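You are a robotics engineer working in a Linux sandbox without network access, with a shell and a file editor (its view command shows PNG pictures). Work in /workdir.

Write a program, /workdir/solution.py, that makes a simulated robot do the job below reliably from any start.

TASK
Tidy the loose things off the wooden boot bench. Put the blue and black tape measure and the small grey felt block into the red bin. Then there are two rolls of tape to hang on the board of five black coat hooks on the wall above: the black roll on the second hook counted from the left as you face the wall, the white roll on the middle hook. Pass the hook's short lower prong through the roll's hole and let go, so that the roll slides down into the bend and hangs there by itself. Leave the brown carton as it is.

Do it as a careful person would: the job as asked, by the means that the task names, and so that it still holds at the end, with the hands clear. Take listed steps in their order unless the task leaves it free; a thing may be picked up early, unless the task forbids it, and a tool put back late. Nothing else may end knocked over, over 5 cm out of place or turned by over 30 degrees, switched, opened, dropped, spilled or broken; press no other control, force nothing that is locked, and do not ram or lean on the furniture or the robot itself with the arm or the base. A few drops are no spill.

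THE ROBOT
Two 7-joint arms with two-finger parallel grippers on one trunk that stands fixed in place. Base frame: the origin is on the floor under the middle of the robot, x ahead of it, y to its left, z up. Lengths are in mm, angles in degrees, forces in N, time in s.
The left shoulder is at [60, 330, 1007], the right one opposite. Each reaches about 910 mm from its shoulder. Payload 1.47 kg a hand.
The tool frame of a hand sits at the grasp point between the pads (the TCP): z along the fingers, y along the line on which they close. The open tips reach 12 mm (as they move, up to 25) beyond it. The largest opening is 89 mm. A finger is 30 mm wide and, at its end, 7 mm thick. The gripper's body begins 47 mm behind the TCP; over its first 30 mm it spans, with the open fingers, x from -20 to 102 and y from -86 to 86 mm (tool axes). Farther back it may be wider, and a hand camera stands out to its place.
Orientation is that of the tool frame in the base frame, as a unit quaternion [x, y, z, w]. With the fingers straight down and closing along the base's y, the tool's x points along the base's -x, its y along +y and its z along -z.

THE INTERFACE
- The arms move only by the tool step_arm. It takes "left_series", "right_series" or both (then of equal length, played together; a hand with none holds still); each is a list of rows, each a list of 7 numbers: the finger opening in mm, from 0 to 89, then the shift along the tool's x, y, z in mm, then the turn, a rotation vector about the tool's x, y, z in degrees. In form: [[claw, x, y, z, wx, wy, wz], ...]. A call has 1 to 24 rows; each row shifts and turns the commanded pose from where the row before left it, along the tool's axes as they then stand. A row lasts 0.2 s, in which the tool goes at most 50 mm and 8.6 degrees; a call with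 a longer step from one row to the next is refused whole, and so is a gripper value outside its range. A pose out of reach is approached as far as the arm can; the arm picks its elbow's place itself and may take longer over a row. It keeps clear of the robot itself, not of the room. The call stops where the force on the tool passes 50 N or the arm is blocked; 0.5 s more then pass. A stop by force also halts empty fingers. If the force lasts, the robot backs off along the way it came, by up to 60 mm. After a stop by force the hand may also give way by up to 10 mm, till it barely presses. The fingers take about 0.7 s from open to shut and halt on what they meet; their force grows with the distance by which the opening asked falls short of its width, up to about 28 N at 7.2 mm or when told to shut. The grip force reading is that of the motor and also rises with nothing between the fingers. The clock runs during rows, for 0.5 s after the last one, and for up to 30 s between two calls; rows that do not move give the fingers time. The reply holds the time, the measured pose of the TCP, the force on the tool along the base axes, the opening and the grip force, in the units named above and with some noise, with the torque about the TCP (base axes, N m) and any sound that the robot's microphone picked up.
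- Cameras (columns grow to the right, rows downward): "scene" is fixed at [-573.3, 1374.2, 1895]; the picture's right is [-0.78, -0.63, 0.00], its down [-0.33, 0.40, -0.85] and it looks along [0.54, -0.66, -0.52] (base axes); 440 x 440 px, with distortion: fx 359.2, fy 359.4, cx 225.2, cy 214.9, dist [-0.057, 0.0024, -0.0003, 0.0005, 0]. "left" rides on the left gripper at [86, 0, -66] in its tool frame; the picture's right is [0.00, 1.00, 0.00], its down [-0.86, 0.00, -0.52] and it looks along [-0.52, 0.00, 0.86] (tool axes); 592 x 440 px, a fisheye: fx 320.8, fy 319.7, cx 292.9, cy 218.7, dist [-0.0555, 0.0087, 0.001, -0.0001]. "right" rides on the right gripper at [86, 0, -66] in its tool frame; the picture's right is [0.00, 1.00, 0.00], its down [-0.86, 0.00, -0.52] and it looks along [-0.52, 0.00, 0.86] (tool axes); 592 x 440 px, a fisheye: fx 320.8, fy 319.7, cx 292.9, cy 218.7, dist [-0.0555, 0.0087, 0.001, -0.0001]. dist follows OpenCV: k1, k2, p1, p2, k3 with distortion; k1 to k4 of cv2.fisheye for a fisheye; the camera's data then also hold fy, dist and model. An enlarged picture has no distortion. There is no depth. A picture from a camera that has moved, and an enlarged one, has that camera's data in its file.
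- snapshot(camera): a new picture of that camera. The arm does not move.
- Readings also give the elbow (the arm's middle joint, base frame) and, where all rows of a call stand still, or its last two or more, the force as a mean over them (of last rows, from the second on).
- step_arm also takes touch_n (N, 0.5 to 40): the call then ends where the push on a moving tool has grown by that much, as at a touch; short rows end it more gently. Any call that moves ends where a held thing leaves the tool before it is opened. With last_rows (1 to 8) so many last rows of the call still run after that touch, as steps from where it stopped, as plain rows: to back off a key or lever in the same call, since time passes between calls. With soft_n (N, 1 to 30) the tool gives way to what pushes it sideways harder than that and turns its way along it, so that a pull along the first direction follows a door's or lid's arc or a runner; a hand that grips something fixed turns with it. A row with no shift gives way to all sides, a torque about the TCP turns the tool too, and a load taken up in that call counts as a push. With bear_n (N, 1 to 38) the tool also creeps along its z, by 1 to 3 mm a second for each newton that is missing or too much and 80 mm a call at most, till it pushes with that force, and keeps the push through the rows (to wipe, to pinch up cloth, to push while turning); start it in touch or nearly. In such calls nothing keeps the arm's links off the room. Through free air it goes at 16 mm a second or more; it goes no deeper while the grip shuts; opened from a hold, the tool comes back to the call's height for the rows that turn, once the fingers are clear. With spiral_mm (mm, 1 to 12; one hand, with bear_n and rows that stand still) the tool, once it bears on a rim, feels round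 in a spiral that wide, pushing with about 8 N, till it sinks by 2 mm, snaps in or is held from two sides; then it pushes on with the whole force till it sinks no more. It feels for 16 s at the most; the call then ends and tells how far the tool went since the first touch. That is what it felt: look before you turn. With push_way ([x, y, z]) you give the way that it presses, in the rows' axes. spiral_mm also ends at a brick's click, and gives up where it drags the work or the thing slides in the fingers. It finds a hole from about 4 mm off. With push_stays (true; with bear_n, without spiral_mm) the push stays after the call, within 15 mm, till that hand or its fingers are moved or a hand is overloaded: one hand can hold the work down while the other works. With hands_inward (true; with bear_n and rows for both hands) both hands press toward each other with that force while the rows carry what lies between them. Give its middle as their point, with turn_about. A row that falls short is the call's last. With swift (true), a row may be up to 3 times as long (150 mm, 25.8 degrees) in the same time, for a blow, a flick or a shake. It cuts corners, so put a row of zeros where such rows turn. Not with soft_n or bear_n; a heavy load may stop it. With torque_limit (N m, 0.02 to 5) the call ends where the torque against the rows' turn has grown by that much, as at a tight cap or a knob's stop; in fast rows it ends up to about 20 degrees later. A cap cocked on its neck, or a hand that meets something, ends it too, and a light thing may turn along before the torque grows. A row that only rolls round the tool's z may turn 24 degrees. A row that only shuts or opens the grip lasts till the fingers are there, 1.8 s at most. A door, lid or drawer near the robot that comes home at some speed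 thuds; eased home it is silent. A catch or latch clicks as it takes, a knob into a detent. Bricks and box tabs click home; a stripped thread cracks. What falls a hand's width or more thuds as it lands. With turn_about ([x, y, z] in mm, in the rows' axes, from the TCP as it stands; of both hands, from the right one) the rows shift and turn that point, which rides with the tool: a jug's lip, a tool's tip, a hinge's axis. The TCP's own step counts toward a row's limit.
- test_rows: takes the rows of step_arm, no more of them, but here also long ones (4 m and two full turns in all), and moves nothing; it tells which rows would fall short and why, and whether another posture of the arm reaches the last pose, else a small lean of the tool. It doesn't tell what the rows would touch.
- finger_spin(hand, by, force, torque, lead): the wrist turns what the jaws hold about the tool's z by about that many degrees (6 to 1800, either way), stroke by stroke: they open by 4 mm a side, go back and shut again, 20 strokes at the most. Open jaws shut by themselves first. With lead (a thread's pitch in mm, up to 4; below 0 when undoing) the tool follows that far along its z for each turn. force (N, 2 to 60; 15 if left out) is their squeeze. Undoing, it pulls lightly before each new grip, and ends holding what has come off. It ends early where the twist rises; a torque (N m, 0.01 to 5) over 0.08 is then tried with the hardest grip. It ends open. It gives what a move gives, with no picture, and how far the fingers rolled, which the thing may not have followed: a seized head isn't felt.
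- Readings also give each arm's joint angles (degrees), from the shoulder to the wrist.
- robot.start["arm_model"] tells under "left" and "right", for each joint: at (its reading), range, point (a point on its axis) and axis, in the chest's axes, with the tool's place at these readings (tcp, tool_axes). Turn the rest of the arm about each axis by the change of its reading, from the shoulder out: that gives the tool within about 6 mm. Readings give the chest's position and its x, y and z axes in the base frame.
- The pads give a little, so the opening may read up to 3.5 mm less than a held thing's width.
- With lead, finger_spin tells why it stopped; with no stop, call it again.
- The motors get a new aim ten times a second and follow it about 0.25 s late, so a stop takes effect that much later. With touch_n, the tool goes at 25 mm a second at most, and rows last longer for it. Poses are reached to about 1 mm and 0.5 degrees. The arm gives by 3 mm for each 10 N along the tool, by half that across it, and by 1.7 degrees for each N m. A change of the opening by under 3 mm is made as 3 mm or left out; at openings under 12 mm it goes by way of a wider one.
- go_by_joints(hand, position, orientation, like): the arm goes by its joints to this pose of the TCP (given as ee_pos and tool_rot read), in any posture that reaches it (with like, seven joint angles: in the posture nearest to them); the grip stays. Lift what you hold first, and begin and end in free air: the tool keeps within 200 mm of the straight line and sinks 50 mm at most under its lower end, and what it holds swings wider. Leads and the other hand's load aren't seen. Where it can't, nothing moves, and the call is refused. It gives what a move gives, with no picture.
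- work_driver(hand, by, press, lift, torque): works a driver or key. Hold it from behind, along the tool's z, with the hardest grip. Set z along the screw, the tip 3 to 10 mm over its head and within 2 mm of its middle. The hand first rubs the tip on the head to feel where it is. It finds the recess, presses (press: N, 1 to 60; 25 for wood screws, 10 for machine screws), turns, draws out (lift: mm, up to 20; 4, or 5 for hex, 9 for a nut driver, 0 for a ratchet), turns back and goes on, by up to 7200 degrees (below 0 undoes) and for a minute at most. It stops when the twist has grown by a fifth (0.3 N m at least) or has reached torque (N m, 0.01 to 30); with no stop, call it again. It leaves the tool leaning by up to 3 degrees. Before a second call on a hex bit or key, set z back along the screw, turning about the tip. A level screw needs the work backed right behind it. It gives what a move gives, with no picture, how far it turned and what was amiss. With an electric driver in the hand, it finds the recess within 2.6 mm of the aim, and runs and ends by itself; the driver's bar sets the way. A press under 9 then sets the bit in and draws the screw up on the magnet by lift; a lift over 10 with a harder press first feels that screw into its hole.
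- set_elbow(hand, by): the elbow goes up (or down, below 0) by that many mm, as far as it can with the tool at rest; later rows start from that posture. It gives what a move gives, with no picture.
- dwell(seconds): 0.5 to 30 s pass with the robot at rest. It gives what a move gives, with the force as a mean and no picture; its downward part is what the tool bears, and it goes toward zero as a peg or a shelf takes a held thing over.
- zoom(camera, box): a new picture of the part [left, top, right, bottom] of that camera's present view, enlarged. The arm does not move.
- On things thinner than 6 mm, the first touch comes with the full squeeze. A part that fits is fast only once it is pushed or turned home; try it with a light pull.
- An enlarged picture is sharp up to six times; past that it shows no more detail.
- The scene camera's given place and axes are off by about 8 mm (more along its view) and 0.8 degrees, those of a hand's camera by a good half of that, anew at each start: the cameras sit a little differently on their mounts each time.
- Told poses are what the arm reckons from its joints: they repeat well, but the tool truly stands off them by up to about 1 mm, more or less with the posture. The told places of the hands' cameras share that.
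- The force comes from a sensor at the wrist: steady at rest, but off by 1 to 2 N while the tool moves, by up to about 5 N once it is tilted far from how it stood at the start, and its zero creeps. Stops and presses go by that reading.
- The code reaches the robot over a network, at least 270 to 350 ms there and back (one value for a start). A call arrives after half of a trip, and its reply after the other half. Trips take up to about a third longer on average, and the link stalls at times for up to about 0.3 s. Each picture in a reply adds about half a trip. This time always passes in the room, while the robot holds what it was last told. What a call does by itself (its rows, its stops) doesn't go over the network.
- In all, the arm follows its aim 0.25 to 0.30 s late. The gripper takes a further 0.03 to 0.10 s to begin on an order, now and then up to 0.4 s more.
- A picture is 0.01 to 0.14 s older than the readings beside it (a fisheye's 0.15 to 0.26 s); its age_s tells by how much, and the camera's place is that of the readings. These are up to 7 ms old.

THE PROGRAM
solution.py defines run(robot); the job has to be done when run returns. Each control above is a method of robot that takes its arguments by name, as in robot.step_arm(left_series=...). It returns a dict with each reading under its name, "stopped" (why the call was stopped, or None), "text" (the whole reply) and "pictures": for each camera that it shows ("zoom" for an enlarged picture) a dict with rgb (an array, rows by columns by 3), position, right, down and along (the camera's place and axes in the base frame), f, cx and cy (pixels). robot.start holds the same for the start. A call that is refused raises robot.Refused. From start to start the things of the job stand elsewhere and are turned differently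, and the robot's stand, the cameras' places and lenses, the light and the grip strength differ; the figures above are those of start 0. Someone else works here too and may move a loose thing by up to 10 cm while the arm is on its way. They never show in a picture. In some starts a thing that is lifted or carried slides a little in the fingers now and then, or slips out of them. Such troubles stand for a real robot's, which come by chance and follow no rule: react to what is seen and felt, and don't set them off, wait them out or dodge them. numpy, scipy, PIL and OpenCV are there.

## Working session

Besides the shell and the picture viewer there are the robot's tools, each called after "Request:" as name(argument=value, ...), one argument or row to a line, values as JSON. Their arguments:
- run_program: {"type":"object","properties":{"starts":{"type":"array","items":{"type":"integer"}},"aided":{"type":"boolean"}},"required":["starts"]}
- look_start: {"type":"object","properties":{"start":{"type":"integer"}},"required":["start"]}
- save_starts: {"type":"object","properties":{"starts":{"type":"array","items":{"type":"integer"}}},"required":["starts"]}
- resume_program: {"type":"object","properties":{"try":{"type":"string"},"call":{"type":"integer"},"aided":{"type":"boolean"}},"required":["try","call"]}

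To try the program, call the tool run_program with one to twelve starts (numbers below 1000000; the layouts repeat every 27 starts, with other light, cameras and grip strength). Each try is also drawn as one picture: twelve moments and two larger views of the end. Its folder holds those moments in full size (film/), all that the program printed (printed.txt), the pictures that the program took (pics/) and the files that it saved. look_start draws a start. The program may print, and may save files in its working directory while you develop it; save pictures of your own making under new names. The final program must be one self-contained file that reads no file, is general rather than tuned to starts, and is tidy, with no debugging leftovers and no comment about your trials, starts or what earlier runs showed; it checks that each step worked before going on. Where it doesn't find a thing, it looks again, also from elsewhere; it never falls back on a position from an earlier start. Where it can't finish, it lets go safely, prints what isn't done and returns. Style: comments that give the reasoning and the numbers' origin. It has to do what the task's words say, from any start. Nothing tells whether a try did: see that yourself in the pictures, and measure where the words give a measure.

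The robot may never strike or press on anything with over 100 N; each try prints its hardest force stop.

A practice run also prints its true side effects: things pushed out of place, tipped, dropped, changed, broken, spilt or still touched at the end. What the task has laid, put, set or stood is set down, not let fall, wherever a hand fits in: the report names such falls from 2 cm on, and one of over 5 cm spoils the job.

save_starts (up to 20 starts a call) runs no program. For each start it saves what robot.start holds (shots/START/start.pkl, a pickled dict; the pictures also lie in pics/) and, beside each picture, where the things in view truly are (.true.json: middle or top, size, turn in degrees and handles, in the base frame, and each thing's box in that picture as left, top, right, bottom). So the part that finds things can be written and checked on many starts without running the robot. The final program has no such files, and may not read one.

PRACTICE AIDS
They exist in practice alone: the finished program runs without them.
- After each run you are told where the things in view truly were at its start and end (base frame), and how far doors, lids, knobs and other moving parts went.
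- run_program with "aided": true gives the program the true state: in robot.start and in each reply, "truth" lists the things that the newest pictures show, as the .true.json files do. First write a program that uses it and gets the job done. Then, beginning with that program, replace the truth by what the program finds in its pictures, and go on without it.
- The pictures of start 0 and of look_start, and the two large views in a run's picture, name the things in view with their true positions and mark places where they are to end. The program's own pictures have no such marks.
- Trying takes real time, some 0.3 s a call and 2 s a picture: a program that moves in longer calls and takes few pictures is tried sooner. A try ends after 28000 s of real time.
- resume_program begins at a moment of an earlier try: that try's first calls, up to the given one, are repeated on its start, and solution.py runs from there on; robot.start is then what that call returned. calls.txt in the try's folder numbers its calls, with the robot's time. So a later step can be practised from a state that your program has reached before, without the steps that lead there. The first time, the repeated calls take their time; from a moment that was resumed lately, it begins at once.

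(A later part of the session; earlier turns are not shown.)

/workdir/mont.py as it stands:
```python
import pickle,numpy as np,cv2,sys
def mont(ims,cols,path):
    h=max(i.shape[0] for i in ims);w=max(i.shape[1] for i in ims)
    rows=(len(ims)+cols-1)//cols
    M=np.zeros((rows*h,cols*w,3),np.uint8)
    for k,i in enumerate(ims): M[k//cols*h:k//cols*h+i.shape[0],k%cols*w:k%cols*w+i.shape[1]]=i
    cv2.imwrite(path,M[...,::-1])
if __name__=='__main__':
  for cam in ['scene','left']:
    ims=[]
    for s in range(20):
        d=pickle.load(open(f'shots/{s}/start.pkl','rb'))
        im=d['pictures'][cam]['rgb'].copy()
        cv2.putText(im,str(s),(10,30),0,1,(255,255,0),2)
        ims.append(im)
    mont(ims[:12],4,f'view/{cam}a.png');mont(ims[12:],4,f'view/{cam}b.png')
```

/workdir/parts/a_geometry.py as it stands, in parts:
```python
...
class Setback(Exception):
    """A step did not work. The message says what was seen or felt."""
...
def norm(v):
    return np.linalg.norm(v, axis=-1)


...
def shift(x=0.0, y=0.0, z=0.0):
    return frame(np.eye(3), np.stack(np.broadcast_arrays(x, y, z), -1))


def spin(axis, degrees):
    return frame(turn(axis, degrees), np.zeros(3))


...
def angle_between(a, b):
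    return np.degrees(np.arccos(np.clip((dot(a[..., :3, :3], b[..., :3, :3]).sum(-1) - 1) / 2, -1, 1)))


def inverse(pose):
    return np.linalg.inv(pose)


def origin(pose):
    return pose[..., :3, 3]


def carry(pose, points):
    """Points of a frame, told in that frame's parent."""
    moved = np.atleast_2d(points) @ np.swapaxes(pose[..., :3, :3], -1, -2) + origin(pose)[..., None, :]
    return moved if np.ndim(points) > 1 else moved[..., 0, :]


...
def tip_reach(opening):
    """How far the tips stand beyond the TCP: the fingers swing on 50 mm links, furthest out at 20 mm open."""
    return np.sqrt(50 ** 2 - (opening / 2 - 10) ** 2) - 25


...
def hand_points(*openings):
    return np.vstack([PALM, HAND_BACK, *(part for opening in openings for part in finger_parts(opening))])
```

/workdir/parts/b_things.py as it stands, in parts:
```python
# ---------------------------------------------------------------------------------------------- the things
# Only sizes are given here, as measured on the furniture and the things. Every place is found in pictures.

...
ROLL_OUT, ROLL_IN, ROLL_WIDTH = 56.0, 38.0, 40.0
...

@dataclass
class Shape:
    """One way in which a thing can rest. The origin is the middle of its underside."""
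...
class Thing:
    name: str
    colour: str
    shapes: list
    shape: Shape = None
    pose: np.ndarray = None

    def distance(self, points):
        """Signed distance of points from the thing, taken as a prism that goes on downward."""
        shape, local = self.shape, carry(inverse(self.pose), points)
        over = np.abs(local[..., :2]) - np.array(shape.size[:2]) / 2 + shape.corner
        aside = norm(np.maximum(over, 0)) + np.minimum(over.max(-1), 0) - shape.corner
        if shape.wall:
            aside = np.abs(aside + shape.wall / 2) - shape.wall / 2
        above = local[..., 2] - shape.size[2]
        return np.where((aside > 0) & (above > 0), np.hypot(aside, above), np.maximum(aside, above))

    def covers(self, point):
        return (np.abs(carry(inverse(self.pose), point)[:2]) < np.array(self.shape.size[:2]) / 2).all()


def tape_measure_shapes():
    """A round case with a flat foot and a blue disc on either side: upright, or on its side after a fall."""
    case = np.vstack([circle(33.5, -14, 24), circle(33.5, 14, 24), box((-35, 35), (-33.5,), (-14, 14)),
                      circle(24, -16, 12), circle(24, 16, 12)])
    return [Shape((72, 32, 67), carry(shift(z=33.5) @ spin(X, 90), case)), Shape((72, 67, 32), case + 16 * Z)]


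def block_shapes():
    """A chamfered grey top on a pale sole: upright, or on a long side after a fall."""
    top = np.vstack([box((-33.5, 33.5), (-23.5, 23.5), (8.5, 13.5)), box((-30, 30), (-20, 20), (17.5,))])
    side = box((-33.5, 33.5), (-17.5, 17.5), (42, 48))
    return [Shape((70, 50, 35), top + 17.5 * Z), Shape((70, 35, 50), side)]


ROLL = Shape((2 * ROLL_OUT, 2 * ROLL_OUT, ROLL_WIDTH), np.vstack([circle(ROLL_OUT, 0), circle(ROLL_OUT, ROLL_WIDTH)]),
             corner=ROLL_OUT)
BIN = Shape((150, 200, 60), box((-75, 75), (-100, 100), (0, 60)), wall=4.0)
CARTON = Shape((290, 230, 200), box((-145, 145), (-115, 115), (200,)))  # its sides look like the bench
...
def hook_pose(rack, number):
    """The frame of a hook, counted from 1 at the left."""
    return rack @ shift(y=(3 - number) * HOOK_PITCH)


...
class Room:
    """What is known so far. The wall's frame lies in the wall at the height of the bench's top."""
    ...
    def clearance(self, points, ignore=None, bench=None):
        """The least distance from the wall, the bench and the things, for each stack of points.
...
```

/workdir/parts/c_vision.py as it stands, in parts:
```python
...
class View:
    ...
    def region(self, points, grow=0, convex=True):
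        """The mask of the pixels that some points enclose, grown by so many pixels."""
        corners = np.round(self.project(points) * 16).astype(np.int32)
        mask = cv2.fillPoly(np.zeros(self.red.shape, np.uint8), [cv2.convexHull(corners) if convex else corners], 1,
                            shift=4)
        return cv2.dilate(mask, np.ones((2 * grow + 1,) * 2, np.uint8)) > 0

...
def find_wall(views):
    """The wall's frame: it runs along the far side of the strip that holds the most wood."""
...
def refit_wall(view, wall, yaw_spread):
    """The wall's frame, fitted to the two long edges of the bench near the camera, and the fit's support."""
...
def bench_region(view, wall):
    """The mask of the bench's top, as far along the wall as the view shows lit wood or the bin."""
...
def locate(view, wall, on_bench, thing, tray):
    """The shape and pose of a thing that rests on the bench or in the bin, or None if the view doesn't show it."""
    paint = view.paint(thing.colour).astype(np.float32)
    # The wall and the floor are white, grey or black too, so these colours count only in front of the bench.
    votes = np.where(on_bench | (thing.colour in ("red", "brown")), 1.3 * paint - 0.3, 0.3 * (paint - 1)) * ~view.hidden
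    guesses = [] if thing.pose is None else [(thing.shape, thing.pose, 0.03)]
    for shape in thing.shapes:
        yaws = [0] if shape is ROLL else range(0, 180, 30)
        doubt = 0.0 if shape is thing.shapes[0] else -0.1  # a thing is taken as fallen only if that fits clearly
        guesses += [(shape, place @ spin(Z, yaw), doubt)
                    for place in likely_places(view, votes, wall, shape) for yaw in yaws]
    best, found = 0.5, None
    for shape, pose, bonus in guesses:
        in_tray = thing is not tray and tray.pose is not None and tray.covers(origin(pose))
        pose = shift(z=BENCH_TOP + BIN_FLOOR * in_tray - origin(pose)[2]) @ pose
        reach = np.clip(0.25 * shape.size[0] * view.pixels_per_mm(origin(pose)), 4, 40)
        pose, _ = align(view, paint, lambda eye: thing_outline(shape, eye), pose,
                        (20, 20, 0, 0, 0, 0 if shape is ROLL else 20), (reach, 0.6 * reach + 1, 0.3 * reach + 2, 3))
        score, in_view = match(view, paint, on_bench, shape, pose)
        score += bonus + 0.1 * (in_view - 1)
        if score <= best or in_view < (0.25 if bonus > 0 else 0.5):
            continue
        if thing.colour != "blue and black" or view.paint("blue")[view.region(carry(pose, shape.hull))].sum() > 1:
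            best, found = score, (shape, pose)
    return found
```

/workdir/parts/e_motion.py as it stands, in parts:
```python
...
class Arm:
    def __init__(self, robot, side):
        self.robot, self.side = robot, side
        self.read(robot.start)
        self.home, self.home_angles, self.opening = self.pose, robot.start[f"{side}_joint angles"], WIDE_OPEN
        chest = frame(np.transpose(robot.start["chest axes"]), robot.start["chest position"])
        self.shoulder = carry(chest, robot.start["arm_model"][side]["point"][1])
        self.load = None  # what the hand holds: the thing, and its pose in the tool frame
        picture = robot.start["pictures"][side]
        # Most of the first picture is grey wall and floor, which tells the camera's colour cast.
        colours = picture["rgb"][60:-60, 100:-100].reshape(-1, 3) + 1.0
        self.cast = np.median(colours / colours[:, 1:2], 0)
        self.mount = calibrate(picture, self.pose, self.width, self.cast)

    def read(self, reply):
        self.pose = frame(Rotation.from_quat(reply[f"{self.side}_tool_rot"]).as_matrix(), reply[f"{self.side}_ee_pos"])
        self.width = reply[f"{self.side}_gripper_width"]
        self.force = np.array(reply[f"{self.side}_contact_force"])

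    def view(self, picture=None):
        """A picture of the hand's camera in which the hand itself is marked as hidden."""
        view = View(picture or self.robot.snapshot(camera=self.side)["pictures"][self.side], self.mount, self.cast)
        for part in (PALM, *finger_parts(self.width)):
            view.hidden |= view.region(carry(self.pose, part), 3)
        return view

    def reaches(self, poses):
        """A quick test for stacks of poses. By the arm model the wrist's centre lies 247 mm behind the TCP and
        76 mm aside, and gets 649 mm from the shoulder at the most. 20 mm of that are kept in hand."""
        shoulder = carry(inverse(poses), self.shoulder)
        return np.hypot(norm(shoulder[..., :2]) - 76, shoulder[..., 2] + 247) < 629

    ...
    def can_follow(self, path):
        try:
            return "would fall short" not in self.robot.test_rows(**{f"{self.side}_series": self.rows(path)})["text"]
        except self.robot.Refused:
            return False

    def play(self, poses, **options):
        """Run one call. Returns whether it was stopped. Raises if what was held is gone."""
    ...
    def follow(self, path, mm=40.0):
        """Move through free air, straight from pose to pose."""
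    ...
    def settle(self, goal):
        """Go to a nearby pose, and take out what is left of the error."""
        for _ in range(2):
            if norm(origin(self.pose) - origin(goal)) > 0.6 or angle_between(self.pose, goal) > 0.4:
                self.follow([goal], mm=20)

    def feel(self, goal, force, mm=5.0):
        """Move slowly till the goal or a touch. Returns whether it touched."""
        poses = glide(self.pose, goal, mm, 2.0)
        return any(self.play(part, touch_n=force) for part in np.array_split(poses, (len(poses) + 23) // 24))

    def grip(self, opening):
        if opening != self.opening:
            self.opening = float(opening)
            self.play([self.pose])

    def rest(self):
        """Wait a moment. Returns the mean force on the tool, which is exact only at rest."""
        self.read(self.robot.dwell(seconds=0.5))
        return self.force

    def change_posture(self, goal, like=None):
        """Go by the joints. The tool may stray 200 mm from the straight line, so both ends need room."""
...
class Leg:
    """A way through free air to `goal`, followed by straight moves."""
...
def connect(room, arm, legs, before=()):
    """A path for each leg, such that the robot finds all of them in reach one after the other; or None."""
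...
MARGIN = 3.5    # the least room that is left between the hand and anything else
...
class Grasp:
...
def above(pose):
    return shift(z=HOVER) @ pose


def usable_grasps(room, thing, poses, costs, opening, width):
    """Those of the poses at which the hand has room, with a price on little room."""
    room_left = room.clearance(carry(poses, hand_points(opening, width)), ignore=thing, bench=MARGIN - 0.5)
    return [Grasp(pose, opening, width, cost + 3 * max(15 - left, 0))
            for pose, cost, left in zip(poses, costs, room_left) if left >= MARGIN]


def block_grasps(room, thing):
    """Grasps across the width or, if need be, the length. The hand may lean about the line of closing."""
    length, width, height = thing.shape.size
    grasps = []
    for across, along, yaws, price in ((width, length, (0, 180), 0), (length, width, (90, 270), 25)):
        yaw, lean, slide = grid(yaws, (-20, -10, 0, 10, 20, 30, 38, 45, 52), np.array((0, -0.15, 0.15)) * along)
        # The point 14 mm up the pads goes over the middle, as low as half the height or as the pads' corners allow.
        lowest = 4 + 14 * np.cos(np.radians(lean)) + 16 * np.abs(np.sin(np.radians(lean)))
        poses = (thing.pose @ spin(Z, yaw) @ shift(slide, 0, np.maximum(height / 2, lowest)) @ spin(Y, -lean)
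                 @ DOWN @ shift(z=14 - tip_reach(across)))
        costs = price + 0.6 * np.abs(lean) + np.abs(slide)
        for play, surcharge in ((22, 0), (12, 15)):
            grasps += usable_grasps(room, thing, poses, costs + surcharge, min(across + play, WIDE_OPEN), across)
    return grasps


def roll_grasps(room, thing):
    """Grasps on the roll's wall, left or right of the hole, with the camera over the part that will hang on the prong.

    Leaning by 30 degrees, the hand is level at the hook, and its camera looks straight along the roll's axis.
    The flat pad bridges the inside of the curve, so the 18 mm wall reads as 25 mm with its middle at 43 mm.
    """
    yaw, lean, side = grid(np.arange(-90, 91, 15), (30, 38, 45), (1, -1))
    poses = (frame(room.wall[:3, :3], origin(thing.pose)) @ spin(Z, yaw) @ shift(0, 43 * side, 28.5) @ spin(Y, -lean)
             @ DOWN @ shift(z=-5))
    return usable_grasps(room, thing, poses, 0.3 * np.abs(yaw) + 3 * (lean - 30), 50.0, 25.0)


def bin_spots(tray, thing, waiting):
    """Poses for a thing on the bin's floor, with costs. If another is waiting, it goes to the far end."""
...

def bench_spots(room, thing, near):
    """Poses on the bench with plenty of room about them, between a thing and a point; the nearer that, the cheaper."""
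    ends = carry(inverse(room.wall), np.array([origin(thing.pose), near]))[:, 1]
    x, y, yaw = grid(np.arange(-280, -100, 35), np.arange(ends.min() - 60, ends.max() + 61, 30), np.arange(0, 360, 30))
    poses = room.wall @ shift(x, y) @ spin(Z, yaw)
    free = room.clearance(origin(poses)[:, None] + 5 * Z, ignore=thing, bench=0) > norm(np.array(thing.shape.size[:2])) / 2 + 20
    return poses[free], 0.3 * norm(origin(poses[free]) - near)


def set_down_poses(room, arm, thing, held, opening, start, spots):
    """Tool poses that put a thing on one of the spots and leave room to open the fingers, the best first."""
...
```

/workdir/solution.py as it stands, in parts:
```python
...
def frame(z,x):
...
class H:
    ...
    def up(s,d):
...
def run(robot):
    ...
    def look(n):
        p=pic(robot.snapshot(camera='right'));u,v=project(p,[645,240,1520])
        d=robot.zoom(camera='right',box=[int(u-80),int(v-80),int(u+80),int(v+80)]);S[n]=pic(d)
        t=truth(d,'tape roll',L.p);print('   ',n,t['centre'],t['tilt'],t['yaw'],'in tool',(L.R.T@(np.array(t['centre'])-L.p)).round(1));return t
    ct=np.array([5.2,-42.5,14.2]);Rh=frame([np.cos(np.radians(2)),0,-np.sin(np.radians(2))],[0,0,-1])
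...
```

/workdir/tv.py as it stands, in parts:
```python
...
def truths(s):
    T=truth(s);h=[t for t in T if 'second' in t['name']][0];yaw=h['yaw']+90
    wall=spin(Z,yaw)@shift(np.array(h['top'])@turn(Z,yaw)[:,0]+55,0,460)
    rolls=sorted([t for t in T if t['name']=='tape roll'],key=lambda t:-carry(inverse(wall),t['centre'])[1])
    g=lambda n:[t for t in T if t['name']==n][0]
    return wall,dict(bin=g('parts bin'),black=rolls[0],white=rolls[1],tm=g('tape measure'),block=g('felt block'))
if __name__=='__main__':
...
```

```bash
cd /workdir && python - <<'E'
s=open('parts/e_motion.py').read()
s=s.replace('''    pose: np.ndarray
    opening: float  # on the way in and out
    width: float    # what the fingers should read when shut
    cost: float
''','''    pose: np.ndarray
    held: np.ndarray  # the thing's pose in the tool frame
    opening: float    # on the way in
    width: float      # what the fingers should read when shut
    cost: float
''')
s=s.replace('''def usable_grasps(room, thing, poses, costs, opening, width):
    """Those of the poses at which the hand has room, with a price on little room."""
    room_left = room.clearance(carry(poses, hand_points(opening, width)), ignore=thing, bench=MARGIN - 0.5)
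    return [Grasp(pose, opening, width, cost + 3 * max(15 - left, 0))
            for pose, cost, left in zip(poses, costs, room_left) if left >= MARGIN]
''','''def usable_grasps(room, thing, base, hands, costs, opening, width):
    """Those poses of the hand, given in the frame `base`, in which it has room; little room costs extra."""
    poses = base @ hands
    room_left = room.clearance(carry(poses, hand_points(opening, width)), ignore=thing, bench=3)
    return [Grasp(pose, inverse(hand), opening, width, cost + 3 * max(15 - left, 0))
            for pose, hand, cost, left in zip(poses, hands, costs, room_left) if left >= MARGIN]
''')
s=s.replace('''        poses = (thing.pose @ spin(Z, yaw) @ shift(slide, 0, np.maximum(height / 2, lowest)) @ spin(Y, -lean)
                 @ DOWN @ shift(z=14 - tip_reach(across)))
''','''        hands = (spin(Z, yaw) @ shift(slide, 0, np.maximum(height / 2, lowest)) @ spin(Y, -lean) @ DOWN
                 @ shift(z=14 - tip_reach(across)))
''').replace("usable_grasps(room, thing, poses, costs + surcharge, min(across + play, WIDE_OPEN), across)","usable_grasps(room, thing, thing.pose, hands, costs + surcharge,\n                                    min(across + play, WIDE_OPEN), across)")
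s=s.replace('''    poses = (frame(room.wall[:3, :3], origin(thing.pose)) @ spin(Z, yaw) @ shift(0, 43 * side, 28.5) @ spin(Y, -lean)
             @ DOWN @ shift(z=-5))
    return usable_grasps(room, thing, poses, 0.3 * np.abs(yaw) + 3 * (lean - 30), 50.0, 25.0)
''','''    base = frame(room.wall[:3, :3], origin(thing.pose)) @ spin(Z, yaw)
    hands = shift(0, 43 * side, 28.5) @ spin(Y, -lean) @ DOWN @ shift(z=-5)
    return usable_grasps(room, thing, base, hands, 0.3 * np.abs(yaw) + 3 * (lean - 30), 50.0, 25.0)
''')
open('parts/e_motion.py','w').write(s)
s=open('parts/b_things.py').read()
s=s.replace('''    shape: Shape = None
    pose: np.ndarray = None
''','''    shape: Shape = None
    pose: np.ndarray = None
    seen_from: float = np.inf  # how far off the camera was that gave the pose
''').replace("@dataclass\nclass Thing","@dataclass(eq=False)\nclass Thing")
open('parts/b_things.py','w').write(s)
E
cat > parts/d_rack.py <<'E'


# ---------------------------------------------------------------------------------------------- the hooks

def threading_pose(hook, depth, lift=0.0):
    """The roll's pose on its way onto a hook.

    Its wall (18 mm) has to pass between the tip of the lower prong and the upper prong, with about 2.5 mm of play.
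    The gap runs 32 degrees downhill. `depth` counts along that, from where the middle of the wall is in the gap.
    """
    return hook @ shift(6.9, 0, 11) @ spin(Y, -58) @ shift(lift - 47, 0, -depth - ROLL_WIDTH / 2)


def hanging_pose(hook):
    """Where a roll comes to rest: on the tip and the root of the lower prong, tilted by 13 degrees."""
    return hook @ shift(5.7, 0, -38) @ spin(Y, -77) @ shift(z=-ROLL_WIDTH / 2)
E
cat > parts/f_job.py <<'E'


# ---------------------------------------------------------------------------------------------- the job

@dataclass
class Plan:
    arm: Arm
    grasp: Grasp
    approach: list  # the path to the pose over the grasp
    delivery: list  # the path from there to where the thing goes


class Job:
    def __init__(self, robot):
        self.robot = robot
        self.arms = [Arm(robot, side) for side in ("left", "right")]
        self.bin = Thing("red bin", "red", [BIN])
        self.black, self.white = Thing("black roll", "black", [ROLL]), Thing("white roll", "white", [ROLL])
        self.measure = Thing("tape measure", "blue and black", tape_measure_shapes())
        self.block = Thing("felt block", "grey", block_shapes())
        # They are sought in this order, so that a roll or the carton's label isn't taken for something smaller.
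        self.room = Room(things=[self.bin, Thing("carton", "brown", [CARTON]), self.black, self.white,
                                 self.measure, self.block])
        self.hung = []

    # ------------------------------------------------------------------ looking at the bench

    def update(self, view, held=None):
        """Take in what a view shows of the bench. Returns the things that it shows."""
        room = self.room
        # The wall's direction is known best from afar, its distance from close by.
        room.wall = refit_wall(view, room.wall, 0.1)[0]
        on_bench, seen = bench_region(view, room.wall), []
        for thing in room.things:
            found = None if thing is held or thing in self.hung else locate(view, room.wall, on_bench, thing, self.bin)
            if found:
                seen.append(thing)
                distance = norm(origin(found[1]) - view.eye)
                moved = thing.pose is None or norm(origin(found[1]) - origin(thing.pose)) > 0.04 * distance
                if moved or distance < max(thing.seen_from, 330):
                    thing.shape, thing.pose, thing.seen_from = *found, distance
                if found[0] is ROLL or found[0] is CARTON:
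                    view.hidden |= view.region(carry(found[1], found[0].points()))
        return seen

    def look(self, arm):
        view = arm.view()
        if arm.load:
            thing, held = arm.load
            view.hidden |= view.region(carry(arm.pose @ held, thing.shape.points()), 12)
        return self.update(view, arm.load and arm.load[0])

    def first_look(self):
        views = [arm.view(self.robot.start["pictures"][arm.side]) for arm in self.arms]
        self.room.wall = find_wall(views)
        for yaw in (45, -45):  # no bench in view: turn the cameras to the sides, where they stand
            if self.room.wall is None:
                for arm in self.arms:
                    arm.change_posture(arm.home @ spin(Z, yaw))
                    views.append(arm.view())
                self.room.wall = find_wall(views)
        if self.room.wall is None:
            raise Setback("the bench was not found")
        for view in views:
            self.update(view)

    def search(self, thing):
        """Look for a thing from higher up: first where it was seen last, then all along the bench."""
        wall, last = self.room.wall, thing.pose
        stations = [(arm, carry(inverse(wall), arm.shoulder)[1] + aside, 400)
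                    for aside in (0, -280, 280) for arm in self.arms]
        if last is not None:
            arm = min(self.arms, key=lambda arm: norm(arm.shoulder - origin(last)) - 150 * self.is_out(arm))
            along = carry(inverse(wall), origin(last))[1]
            stations = [(arm, along, 260), (arm, along + 90, 330), (arm, along - 90, 330), *stations]
        for arm, along, height in stations:
            # Leaning by 30 degrees, the camera looks straight down at the middle of the bench.
            poses = wall @ shift(np.array([-230, -290, -350]), along, height) @ spin(Y, -30) @ DOWN
            if any(self.travel(arm, pose) for pose in poses[arm.reaches(poses)]) and thing in self.look(arm):
                return
        thing.pose = None
        raise Setback(f"the {thing.name} was not found")

    # ------------------------------------------------------------------ getting about

    @staticmethod
    def is_out(arm):
        return norm(origin(arm.pose) - origin(arm.home)) > 20

    @staticmethod
    def points(arm):
        """Points on the hand and on what it holds, in the tool frame."""
        load = carry(arm.load[1], arm.load[0].shape.points()) if arm.load else np.empty((0, 3))
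        return np.vstack([hand_points(arm.width), load])

    def make_way_for(self, arm):
        for other in self.arms:
            if other is not arm and self.is_out(other):
                self.park(other)

    def travel(self, arm, goal, then=()):
        """Go to a pose in free air, if there is a way. Returns whether there was."""
        self.make_way_for(arm)
        ways = connect(self.room, arm, [Leg(goal, self.points(arm), then)])
        if ways:
            arm.follow(ways[0], 30 if arm.load else 45)
        return bool(ways)

    def park(self, arm):
        """Back to the starting pose; by the joints, from well off the wall, if no straight way leads there."""
        ways = connect(self.room, arm, [Leg(arm.home, self.points(arm))])
        if ways:
            arm.follow(ways[0], 45)
            return
        x, y, _ = carry(inverse(self.room.wall), origin(arm.pose))
        clear = frame(arm.pose[:3, :3], carry(self.room.wall, (min(x, -330), y, 500)))
        ways = connect(self.room, arm, [Leg(clear, self.points(arm))])
        if ways:
            arm.follow(ways[0])
            arm.change_posture(arm.home, arm.home_angles)

    # ------------------------------------------------------------------ picking up and setting down

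    def plan(self, thing, target, deliveries):
        """An arm and a grasp with which the thing can be taken and also delivered; or None.

        deliveries(arm, grasp) yields the legs that would deliver it near the point `target`.
        """
        grasps = (roll_grasps if thing.shape is ROLL else block_grasps)(self.room, thing)
        for arm in sorted(self.arms, key=lambda arm: norm(arm.shoulder - origin(thing.pose))
                          + norm(arm.shoulder - target) - 150 * self.is_out(arm)):
            # Turning the hand costs too, so that a choice stands after a closer look unless it has become worse.
            options = sorted((grasp for grasp in grasps if arm.reaches(grasp.pose) and arm.reaches(above(grasp.pose))),
                             key=lambda grasp: grasp.cost + 0.15 * angle_between(arm.pose, grasp.pose))
            trials = ((grasp, leg) for grasp in options for leg in itertools.islice(deliveries(arm, grasp), 2))
            for grasp, leg in itertools.islice(trials, 24):
                self.make_way_for(arm)
                fetch = Leg(above(grasp.pose), hand_points(grasp.opening), (grasp.pose, above(grasp.pose)))
                ways = connect(self.room, arm, [fetch, leg])
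                if ways:
                    return Plan(arm, grasp, *ways)
        return None

    def take(self, thing, make_plan):
        """Pick a thing up. It may have been moved meanwhile, so the hand goes down only right after a look
        from straight above has confirmed the plan."""
        confirmed = False
        for _ in range(7):
            if thing.pose is None:
                self.search(thing)
            plan = make_plan()
            if plan is None:
                raise Setback(f"no way was found to take the {thing.name} where it belongs")
            arm, grasp = plan.arm, plan.grasp
            goal = above(grasp.pose)
            ready = confirmed and norm(origin(goal) - origin(arm.pose)) < 30 and angle_between(goal, arm.pose) < 16
            arm.grip(min(arm.opening, grasp.opening))  # the narrower opening is the safer one on the way
            arm.follow(plan.approach if not ready else [goal], 45)
            arm.grip(grasp.opening)
            if ready:
                break
            confirmed = thing in self.look(arm)
            if not confirmed:
                self.search(thing)
        else:
            raise Setback(f"the looks at the {thing.name} did not agree")
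        arm.settle(goal)
        if arm.feel(grasp.pose, 4) and origin(arm.pose)[2] > origin(grasp.pose)[2] + 3:
            raise Setback(f"the hand touched something on its way down to the {thing.name}")
        arm.grip(0)
        if abs(arm.width - grasp.width) > 7:
            width = arm.width
            arm.grip(grasp.opening)
            raise Setback(f"the fingers shut to {width:.0f} mm on the {thing.name}")
        arm.load = (thing, grasp.held)
        thing.seen_from, last, thing.pose = np.inf, thing.pose, None
        try:
            arm.follow([goal], 15)
        except Setback:
            thing.pose = last
            raise
        return plan

    def set_down_legs(self, arm, thing, held, width, start, spots):
        """Legs that end with the thing standing on one of the spots, the best first."""
        points = np.vstack([hand_points(width), carry(held, thing.shape.points())])
        for pose in set_down_poses(self.room, arm, thing, held, min(width + 10, WIDE_OPEN), start, spots):
            yield Leg(above(pose), points, (pose, above(pose)))

    def set_down(self, arm, spots):
        """Put what the hand holds on the best of spots(), as they are after a look from close by."""
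        thing, held = arm.load
        for _ in range(4):
            self.look(arm)
            for leg in itertools.islice(self.set_down_legs(arm, thing, held, arm.width, arm.pose, spots()), 12):
                ways = connect(self.room, arm, [leg])
                if ways:
                    break
            else:
                raise Setback(f"no place was found for the {thing.name}")
            ready = norm(origin(leg.goal) - origin(arm.pose)) < 60
            arm.follow(ways[0], 30)
            if ready:
                break
        arm.settle(leg.goal)
        # The thing may have slid down between the pads, so it is the touch that tells where it stands.
        touched = arm.feel(shift(z=-12) @ leg.then[0], 3)
        early = origin(arm.pose)[2] - origin(leg.then[0])[2]
        if not touched or early > 25:
            raise Setback(f"the {thing.name} did not come to stand where it should")
        arm.load, thing.pose = None, leg.then[0] @ held
        arm.grip(min(arm.width + 10, WIDE_OPEN))
        arm.follow([leg.goal], 25)

    def move(self, thing, target, spots):
        """Take a thing to one of spots(). Returns False, with nothing moved, if no arm can do that."""
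        def make_plan():
            choice = spots()
            return self.plan(thing, target, lambda arm, grasp: self.set_down_legs(
                arm, thing, grasp.held, grasp.width, grasp.pose, choice))
        if make_plan() is None:
            return False
        plan = self.take(thing, make_plan)
        plan.arm.follow(plan.delivery, 30)
        self.set_down(plan.arm, spots)
        if thing not in self.look(plan.arm):
            self.search(thing)
        return True

    def stow(self, thing, waiting):
        """Put a thing into the bin; by way of a nearer spot on the bench, if no arm and grasp serve at both ends."""
        for _ in range(3):
            for needed in (self.bin, thing):
                if needed.pose is None:
                    self.search(needed)
            if self.bin.covers(origin(thing.pose)):
                return
            source, target = origin(thing.pose), origin(self.bin.pose)
            if not (self.move(thing, target, lambda: bin_spots(self.bin, thing, waiting))
                    or self.move(thing, source, lambda: bench_spots(self.room, thing, source, target))):
                raise Setback(f"the {thing.name} is out of reach")
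        if not self.bin.covers(origin(thing.pose)):
            raise Setback(f"the {thing.name} is not in the bin")

    # ------------------------------------------------------------------ the rolls

    def find_hooks(self):
        """Look at the wall from in front of the rolls, then from further along it, till all five hooks show."""
        wall = self.room.wall
        rolls = [carry(inverse(wall), origin(roll.pose))[1] for roll in (self.black, self.white) if roll.pose is not None]
        middle = np.mean(rolls) - 60 if rolls else carry(inverse(wall), self.arms[0].shoulder + self.arms[1].shoulder)[1] / 2
        places = [middle, middle - 300, middle + 300]
        for _ in range(5):
            if not places:
                break
            along = places.pop(0)
            poses = wall @ shift(np.array([-330, -280, -400]), along, 920) @ spin(Y, -115) @ DOWN
            arm = min(self.arms, key=lambda arm: norm(arm.shoulder - origin(poses[0])))
            if not any(self.travel(arm, pose) for pose in poses[arm.reaches(poses)]):
                continue
            rack, hooks = find_rack(arm.view(), wall)
            if hooks == 5:
                self.room.rack = rack
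                return
            if rack is not None:
                places.insert(0, carry(inverse(wall), origin(rack))[1])
        raise Setback("the five hooks were not found")

    def hanging_legs(self, arm, roll, held, hook):
        """The leg to the pose from which the camera sees the hook over the roll's rim, if the hand has room there."""
        poses = [threading_pose(hook, *place) @ inverse(held) for place in (SIGHTING, (READY,), (HOME + 4,))]
        hand = carry(poses[-1], hand_points(RELEASE))
        if arm.reaches(np.array(poses)).all() and all(other.distance(hand).min() > 10 for other in self.hung):
            yield Leg(poses[0], np.vstack([hand_points(25), carry(held, ROLL.points())]), tuple(poses[1:]))

    def sight(self, arm):
        """Measure, in one picture, how the roll sits in the fingers and where the hooks are."""
        roll, held = arm.load
        view = arm.view()
        arm.load = roll, inverse(arm.pose) @ refit_held_roll(view, arm.pose @ held, roll.colour)
        for pose in (arm.pose @ arm.load[1], *(other.pose for other in self.hung)):
            view.hidden |= view.region(carry(pose, ROLL.hull), 4)
        self.room.rack = refit_rack(view, self.room.rack)

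    def thread(self, arm, number):
        """Slide the roll onto the lower prong in short steps, and steer by what it touches."""
        hook, held = hook_pose(self.room.rack, number), arm.load[1]
        depth, lift = READY, -0.7
        for depth in np.arange(-36, HOME + 0.1, 3.5):
            arm.feel(threading_pose(hook, depth, lift) @ inverse(held), 3, mm=2 if depth > -36 else 5)
            print('thread', depth, (arm.rest() @ threading_pose(hook, 0)[:3, :3]).round(1))
        return True

    def hang(self, roll, number):
        if self.room.rack is None:
            self.find_hooks()
        hook = hook_pose(self.room.rack, number)
        plan = self.take(roll, lambda: self.plan(roll, origin(hook), lambda arm, grasp: self.hanging_legs(
            arm, roll, grasp.held, hook)))
        arm = plan.arm
        arm.follow(plan.delivery, 30)
        self.sight(arm)
        arm.settle(threading_pose(hook_pose(self.room.rack, number), READY) @ inverse(arm.load[1]))
        self.sight(arm)
        arm.settle(threading_pose(hook_pose(self.room.rack, number), READY) @ inverse(arm.load[1]))
        self.thread(arm, number)
        arm.load = None
        arm.grip(34)
        arm.grip(RELEASE)
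        arm.follow([arm.pose @ shift(z=-50)], 10)
        arm.follow([plan.delivery[-1]], 25)
        arm.view()
        roll.pose = hanging_pose(hook_pose(self.room.rack, number))
        self.hung.append(roll)


SIGHTING, READY, HOME, RELEASE = (-90, -70), -55, 13.0, 50.0


def run(robot):
    job = Job(robot)
    job.first_look()
    for step in (lambda: job.stow(job.measure, job.block), lambda: job.stow(job.block, None),
                 lambda: job.hang(job.black, 2), lambda: job.hang(job.white, 3)):
        try:
            step()
        except Setback as setback:
            print("SETBACK", setback)
            return
    for arm in job.arms:
        if job.is_out(arm):
            job.park(arm)
E
python - <<'E'
s=open('/workdir/parts/e_motion.py').read()
s=s.replace('''def bench_spots(room, thing, near):
    """Poses on the bench with plenty of room about them, between a thing and a point; the nearer that, the cheaper."""
    ends = carry(inverse(room.wall), np.array([origin(thing.pose), near]))[:, 1]''','''def bench_spots(room, thing, source, near):
    """Poses on the bench with plenty of room about them, between two points; the nearer the second, the cheaper."""
    ends = carry(inverse(room.wall), np.array([source, near]))[:, 1]''')
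open('/workdir/parts/e_motion.py','w').write(s)
E
cat > dev.py <<'E'


# ======================= DEV WRAPPER (not part of the final program) =======================
import pickle as _pk, time as _tm
np.set_printoptions(precision=1, suppress=True, linewidth=200)
DEV = dict(t=0, truth=[], S=[], calls=0, tests=0, cpu=_tm.process_time())
class _Spy:
    def __init__(s, r): s._r = r; s.start = r.start; s.Refused = r.Refused; DEV['truth'] = r.start.get('truth', [])
    def __getattr__(s, n):
        f = getattr(s._r, n)
        def g(**k):
            DEV['calls'] += 1
            try: d = f(**k)
            except s.Refused as e:
                print('   refused', n, str(e)[:200]); raise
            if 'time' in d: DEV['t'] = d['time']
            if n == 'test_rows':
                DEV['tests'] += 1
                if 'fall short' in d['text']: print('   test:', d['text'][:130].replace('\n', ' '))
            if n == 'snapshot' and 'truth' in d: DEV['truth'] = d['truth']
            if d.get('stopped') and 'as much as was asked' not in d['stopped']: print('   STOPPED', n, d['stopped'])
            for l in d.get('text', '').split('\n'):
                if 'sound' in l.lower() or 'heard' in l.lower(): print('   SOUND', l[:150])
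            return d
        return g
def _log(*a): print(f"[{DEV['t']:.0f}s c{DEV['calls']}]", *a)
def _true(name, near):
    T = [t for t in DEV['truth'] if t['name'] == name or name in t['name']]
    return min(T, key=lambda t: norm(np.array(t.get('centre', t.get('top'))) - near)) if T else None
_N = {'red bin': 'parts bin', 'black roll': 'tape roll', 'white roll': 'tape roll', 'tape measure': 'tape measure', 'felt block': 'felt block'}
def _wrap(cls, name, after=None, before=None):
    f = getattr(cls, name)
    def g(s, *a, **k):
        if before: before(s, *a, **k)
        r = f(s, *a, **k)
        if after: after(s, r, *a, **k)
        return r
    setattr(cls, name, g)
def _view(s, v, picture=None):
    DEV['S'].append(dict(p=v.lens, side=s.side, tool=s.pose, w=s.width, mount=s.mount, cast=s.cast, truth=DEV['truth'], t=DEV['t'],
                         load=s.load and (s.load[0].name, s.load[1]), wall=DEV['job'].room.wall, rack=DEV['job'].room.rack,
                         known={t.name: t.pose for t in DEV['job'].room.things}))
_wrap(Arm, 'view', _view)
def _upd(s, seen, view, held=None):
    o = ''
    for t in seen:
        if t.name == 'carton': o += ' carton'; continue
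        if norm(origin(t.pose) - view.eye) > 450: continue
        tt = _true(_N[t.name], origin(t.pose))
        if tt is None: o += f" {t.name}@{origin(t.pose).round()}"; continue
        dy = 0 if t.shape is ROLL else (np.degrees(np.arctan2(t.pose[1, 0], t.pose[0, 0])) - tt['yaw'] + 90) % 180 - 90
        o += f" {t.name}{'' if t.shape is t.shapes[0] else '(fallen)'}:{origin(t.pose)[:2] - tt['centre'][:2]}/{dy:.0f}"
    w = s.room.wall
    _log(f"look#{len(DEV['S']) - 1} wall {origin(w) @ w[:3, 0]:.1f} {np.degrees(np.arctan2(w[1, 0], w[0, 0])):.1f}", o)
_wrap(Job, 'update', _upd)
def _plan(s, r, thing, *a):
    if r is None: _log('plan', thing.name, None); return
    g = r.grasp; l = inverse(s.room.wall) @ g.pose
    _log('plan', thing.name, r.arm.side, 'at', origin(g.pose), 'lean', round(np.degrees(np.arccos(-l[2, 2]))), 'yaw', round(np.degrees(np.arctan2(l[0, 1], -l[1, 1]))), 'open', g.opening, 'cost', round(g.cost), 'held', origin(g.held), 'tests', DEV['tests'], 'cpu', round(_tm.process_time() - DEV['cpu']))
_wrap(Job, 'plan', _plan)
_wrap(Job, 'take', lambda s, r, *a: _log('taken, width', r.arm.width, 'force', r.arm.force))
_wrap(Job, 'search', None, lambda s, t: _log('SEARCH', t.name))
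_wrap(Job, 'park', lambda s, r, arm: _log('parked', arm.side, not s.is_out(arm)))
_wrap(Job, '__init__', None, lambda s, r: DEV.update(job=s))
def _feel(s, r, goal, force, mm=5.0):
    if force != 3 or mm == 5: _log('feel', r, 'off', origin(s.pose) - origin(goal), 'F', s.force)
_wrap(Arm, 'feel', _feel)
def _true_rack(wall):
    t = _true('third coat', np.zeros(3)); 
    if t is None: return None
    A = spin(Z, t['yaw'] + 90); return shift(*t['top']) @ A @ shift(-5.7, 0, -32)
def _sight(s, r, arm):
    roll, held = arm.load; tt = _true('tape roll', origin(arm.pose)); tr = _true_rack(s.room.wall)
    ax = threading_pose(s.room.rack, 0)[:3, :3]
    _log(f"sight#{len(DEV['S']) - 1} held", carry(held, 20 * Z), 'axis', round(np.degrees(np.arctan2(held[0, 2], -held[2, 2])), 1),
         *(('roll err', (carry(arm.pose @ held, 20 * Z) - tt['centre']) @ ax, 'tilt', round(np.degrees(np.arccos((arm.pose @ held)[2, 2])), 1), tt['tilt'], 'rack err', (origin(s.room.rack) - origin(tr)) @ ax) if tt and tr is not None else ()))
_wrap(Job, 'sight', _sight)
if 'find_rack' not in globals():
    def find_rack(view, wall): return _true_rack(wall), 5
    def refit_rack(view, rack): return rack
    def refit_held_roll(view, pose, colour):
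        c = _true('tape roll', origin(pose))['centre']; return shift(*(c - carry(pose, 20 * Z))) @ pose
_run = run
def run(robot):
    try: _run(_Spy(robot))
    finally:
        _log('end; tests', DEV['tests'], 'cpu', round(_tm.process_time() - DEV['cpu']))
        _pk.dump(DEV['S'], open('S.pkl', 'wb'))
E
cat > build.sh <<'E'
#!/bin/bash
cd /workdir; cat parts/*.py > final.py
if [ "$1" = final ]; then cp final.py solution.py; else cat final.py dev.py $1 > solution.py; fi
python -c "import ast;ast.parse(open('solution.py').read())" && wc -l final.py
E
chmod +x build.sh; ./build.sh
```

```text
1105 final.py
```

Request:
run_program(
  starts=[1],
  aided=true,
)

```text
start 1: the program crashed; ended at 2 s after 2 calls; force stops 0; side effects: none; picture: runs/011_start1/film.png
truly, at the start (base frame, mm): tape measure middle [421.0, -97.0, 493.0], turned -38.0 degrees; parts bin middle [477.0, -421.0, 490.0], turned -112.0 degrees; felt block middle [459.0, 41.0, 477.0], turned 88.0 degrees; tape roll middle [590.0, 250.0, 480.0], turned -90.0 degrees; second coat hooks hook top [645.0, 240.0, 1568.0], turned -90.0 degrees; tape roll middle [590.0, 110.0, 480.0], turned -90.0 degrees; third coat hooks hook top [645.0, 100.0, 1568.0], turned -90.0 degrees
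truly, at the end (base frame, mm): tape measure middle [421.0, -97.0, 493.0], turned -38.0 degrees; parts bin middle [477.0, -421.0, 490.0], turned -112.0 degrees; felt block middle [459.0, 41.0, 477.0], turned 88.0 degrees; tape roll middle [590.0, 250.0, 480.0], turned -90.0 degrees; second coat hooks hook top [645.0, 240.0, 1568.0], turned -90.0 degrees; tape roll middle [590.0, 110.0, 480.0], turned -90.0 degrees; third coat hooks hook top [645.0, 100.0, 1568.0], turned -90.0 degrees
[0s c0] look#1 wall 701.8 -0.0  carton
[0s c0] look#1 wall 703.9 -0.0  carton
solution.py:1164: RuntimeWarning: invalid value encountered in arccos
  _log('plan', thing.name, r.arm.side, 'at', origin(g.pose), 'lean', round(np.degrees(np.arccos(-l[2, 2]))), 'yaw', round(np.degrees(np.arctan2(l[0, 1], -l[1, 1]))), 'open', g.opening, 'cost', round(g.cost), 'held', origin(g.held), 'tests', DEV['tests'], 'cpu', round(_tm.process_time() - DEV['cpu']))
[0s c2] end; tests 2 cpu 2
Traceback (most recent call last):
  File "solution.py", line 1190, in run
    try: _run(_Spy(robot))
         ~~~~^^^^^^^^^^^^^
  File "solution.py", line 1099, in run
    step()
    ~~~~^^
  File "solution.py", line 1096, in <lambda>
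    for step in (lambda: job.stow(job.measure, job.block), lambda: job.stow(job.block, None),
                         ~~~~~~~~^^^^^^^^^^^^^^^^^^^^^^^^
  File "solution.py", line 1012, in stow
    if not (self.move(thing, target, lambda: bin_spots(self.bin, thing, waiting))
            ~~~~~~~~~^^^^^^^^^^^^^^^^^^^^^^^^^^^^^^^^^^^^^^^^^^^^^^^^^^^^^^^^^^^^
  File "solution.py", line 994, in move
    if make_plan() is None:
       ~~~~~~~~~^^
  File "solution.py", line 992, in make_plan
    return self.plan(thing, target, lambda arm, grasp: self.set_down_legs(
           ~~~~~~~~~^^^^^^^^^^^^^^^^^^^^^^^^^^^^^^^^^^^^^^^^^^^^^^^^^^^^^^
  File "solution.py", line 1141, in g
    if after: after(s, r, *a, **k)
              ~~~~~^^^^^^^^^^^^^^^
  File "solution.py", line 1164, in _plan
    _log('plan', thing.name, r.arm.side, 'at', origin(g.pose), 'lean', round(np.degrees(np.arccos(-l[2, 2]))), 'yaw', round(np.degrees(np.arctan2(l[0, 1], -l[1, 1]))), 'open', g.opening, 'cost', round(g.cost), 'held', origin(g.held), 'tests', DEV['tests'], 'cpu', round(_tm.process_time() - DEV['cpu']))
                                                                       ~~~~~^^^^^^^^^^^^^^^^^^^^^^^^^^^^^^^^^
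ValueError: cannot convert float NaN to integer
```

```bash
cd /workdir && sed -i 's/np.arccos(-l\[2, 2\])/np.arccos(np.clip(-l[2, 2], -1, 1))/; s/np.arccos((arm.pose @ held)\[2, 2\])/np.arccos(np.clip((arm.pose @ held)[2, 2], -1, 1))/' dev.py && ./build.sh
```

```text
1105 final.py
```

Request:
run_program(
  starts=[1],
  aided=true,
)

```text
start 1: the program ran to its end; ended at 71 s after 47 calls; force stops 0; side effects: felt block is still touched; picture: runs/012_start1/film.png
truly, at the start (base frame, mm): tape measure middle [421.0, -97.0, 493.0], turned -38.0 degrees; parts bin middle [477.0, -421.0, 490.0], turned -112.0 degrees; felt block middle [459.0, 41.0, 477.0], turned 88.0 degrees; tape roll middle [590.0, 250.0, 480.0], turned -90.0 degrees; second coat hooks hook top [645.0, 240.0, 1568.0], turned -90.0 degrees; tape roll middle [590.0, 110.0, 480.0], turned -90.0 degrees; third coat hooks hook top [645.0, 100.0, 1568.0], turned -90.0 degrees
truly, at the end (base frame, mm): tape measure middle [522.0, -441.0, 497.0], turned -37.0 degrees; parts bin middle [477.0, -422.0, 490.0], turned -112.0 degrees; felt block middle [445.0, -410.0, 491.0], turned 128.0 degrees; tape roll middle [590.0, 250.0, 480.0], turned -90.0 degrees; second coat hooks hook top [645.0, 240.0, 1568.0], turned -90.0 degrees; tape roll middle [590.0, 110.0, 480.0], turned -90.0 degrees; third coat hooks hook top [645.0, 100.0, 1568.0], turned -90.0 degrees
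[0s c0] look#1 wall 701.8 -0.0  carton
[0s c0] look#1 wall 703.9 -0.0  carton
[0s c2] plan tape measure right at [420.  -96.8 504.1] lean 0 yaw 141 open 54 cost 0 held [ 0.  -0.  44.1] tests 2 cpu 2
[0s c4] plan tape measure right at [420.  -96.8 504.1] lean 0 yaw 141 open 54 cost 0 held [ 0.  -0.  44.1] tests 4 cpu 2
[9s c7] look#2 wall 703.9 -0.0  white roll:[-0.5 -1.1]/0 tape measure:[ 0.5 -3. ]/-1 felt block:[-9.7 -1.4]/-3
[9s c9] plan tape measure right at [ 421.5 -100.   504.1] lean 0 yaw 141 open 54 cost 0 held [ 0.  -0.  44.1] tests 6 cpu 2
[18s c13] feel False off [0.6 1.4 1.8] F [ 0.4  0.  -0.6]
[22s c15] taken, width 32.0 force [-0.1  0.1 -2.8]
[25s c17] look#3 wall 706.5 0.0  red bin:[ 0.4 -1. ]/-0
[36s c23] feel True off [ 1.3 -1.1 10.7] F [ 0.4 -0.2 -2.6]
[39s c26] look#4 wall 706.1 0.0  red bin:[-1.4 -0. ]/-0 tape measure:[ 4.9 -4.3]/-1
[39s c28] plan felt block right at [449.3  39.6 486.7] lean 0 yaw 85 open 72 cost 0 held [ 0.  -0.  26.7] tests 9 cpu 3
[39s c30] plan felt block right at [449.3  39.6 486.7] lean 0 yaw 85 open 72 cost 0 held [ 0.  -0.  26.7] tests 11 cpu 4
[46s c33] look#5 wall 706.5 0.0  white roll:[-0.3 -0.8]/0 felt block:[-1.   0.1]/-0
[46s c35] plan felt block right at [458.   41.1 486.7] lean 0 yaw 87 open 72 cost 0 held [ 0.  -0.  26.7] tests 13 cpu 4
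[56s c39] feel False off [ 0.2 -0.4  0.5] F [0.3 0.2 0.5]
[60s c41] taken, width 50.2 force [ 0.7  0.1 -0.3]
[64s c43] look#6 wall 705.2 0.0  red bin:[ 1.5 -1.3]/0
[71s c47] feel True off [-0.2  0.1 49.5] F [ 0.2 -0.1 -0.7]
SETBACK the felt block did not come to stand where it should
[71s c47] end; tests 14 cpu 4
```

View /workdir/runs/012_start1/film.png

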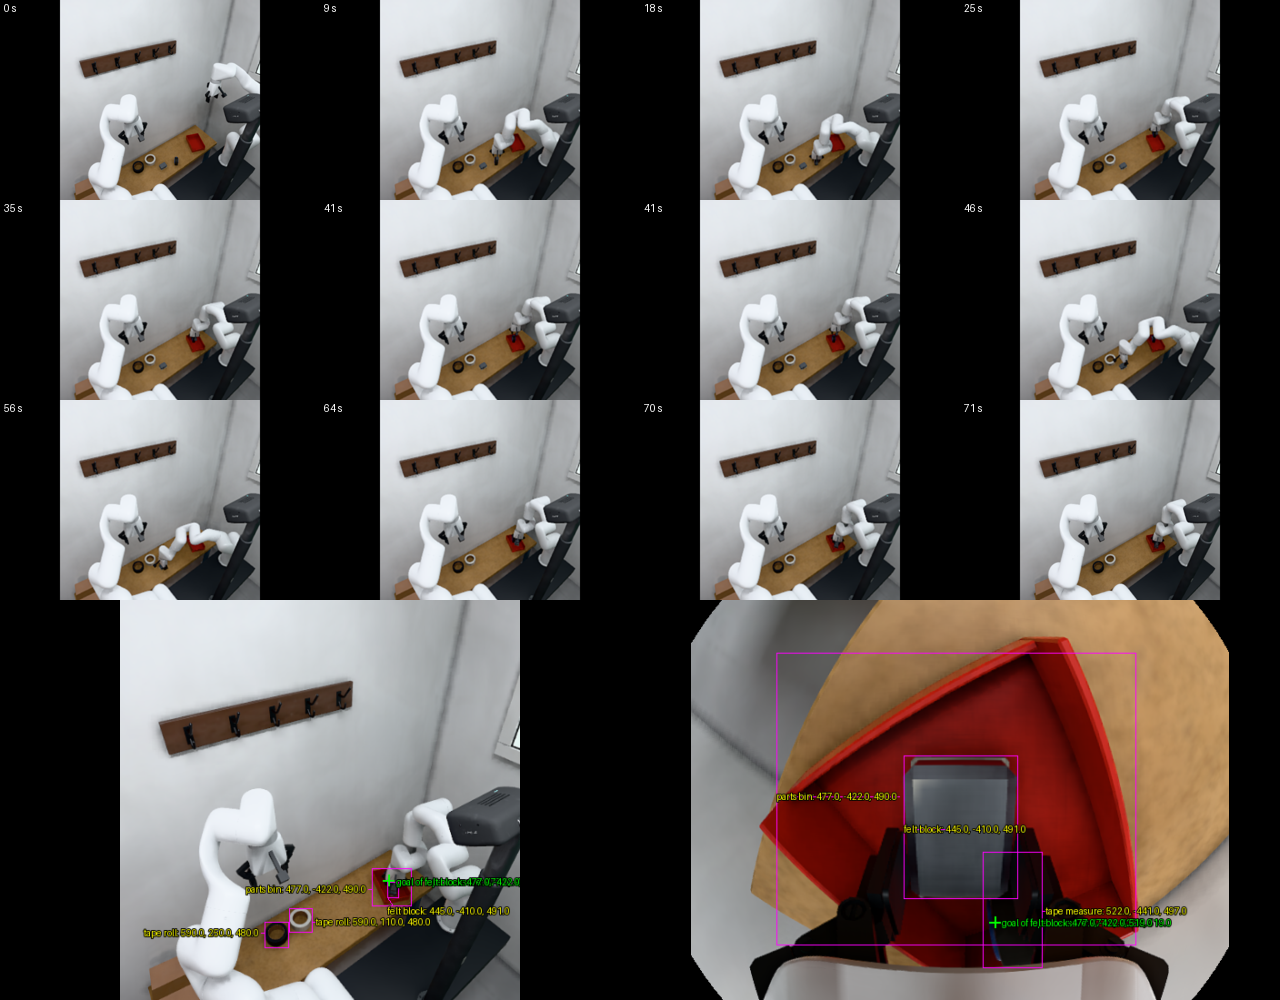

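```bash
cd /workdir && cut -c1-220 runs/012_start1/calls.txt | tail -22; cat > show.py <<'E'
import pickle,sys,cv2,glob
from mont import mont
def load(r): return pickle.load(open(glob.glob(f'runs/{int(r):03d}_*/S.pkl')[0],'rb'))
if __name__=='__main__':
    ims=[]
    for a in sys.argv[1:]:
        r,_,ks=a.partition(':');S=load(r)
        for k in ([int(x) for x in ks.split(',')] if ks else range(2,len(S))):
            im=S[k]['p']['rgb'].copy();cv2.putText(im,f'{r}:{k}',(10,30),0,1,(255,255,0),2);ims.append(im)
    if len(ims)>6: ims=[cv2.resize(i,None,fx=.7,fy=.7,interpolation=cv2.INTER_AREA) for i in ims]
    mont(ims,4 if len(ims)>6 else 3,'view/a.png')
E
python show.py 12
```

```text
26 39.6 s snapshot
27 40.6 s test_rows
28 40.9 s test_rows
29 41.4 s test_rows
30 41.7 s test_rows
31 45.1 s step_arm
32 46.4 s step_arm
33 46.7 s snapshot
34 47.7 s test_rows
35 48.1 s test_rows
36 49.2 s step_arm
37 50.2 s step_arm
38 51.3 s step_arm
39 56.0 s step_arm
40 58.0 s step_arm
41 60.0 s step_arm
42 64.1 s step_arm
43 64.4 s snapshot
44 65.1 s test_rows
45 66.6 s step_arm
46 70.0 s step_arm
47 71.3 s dwell
```

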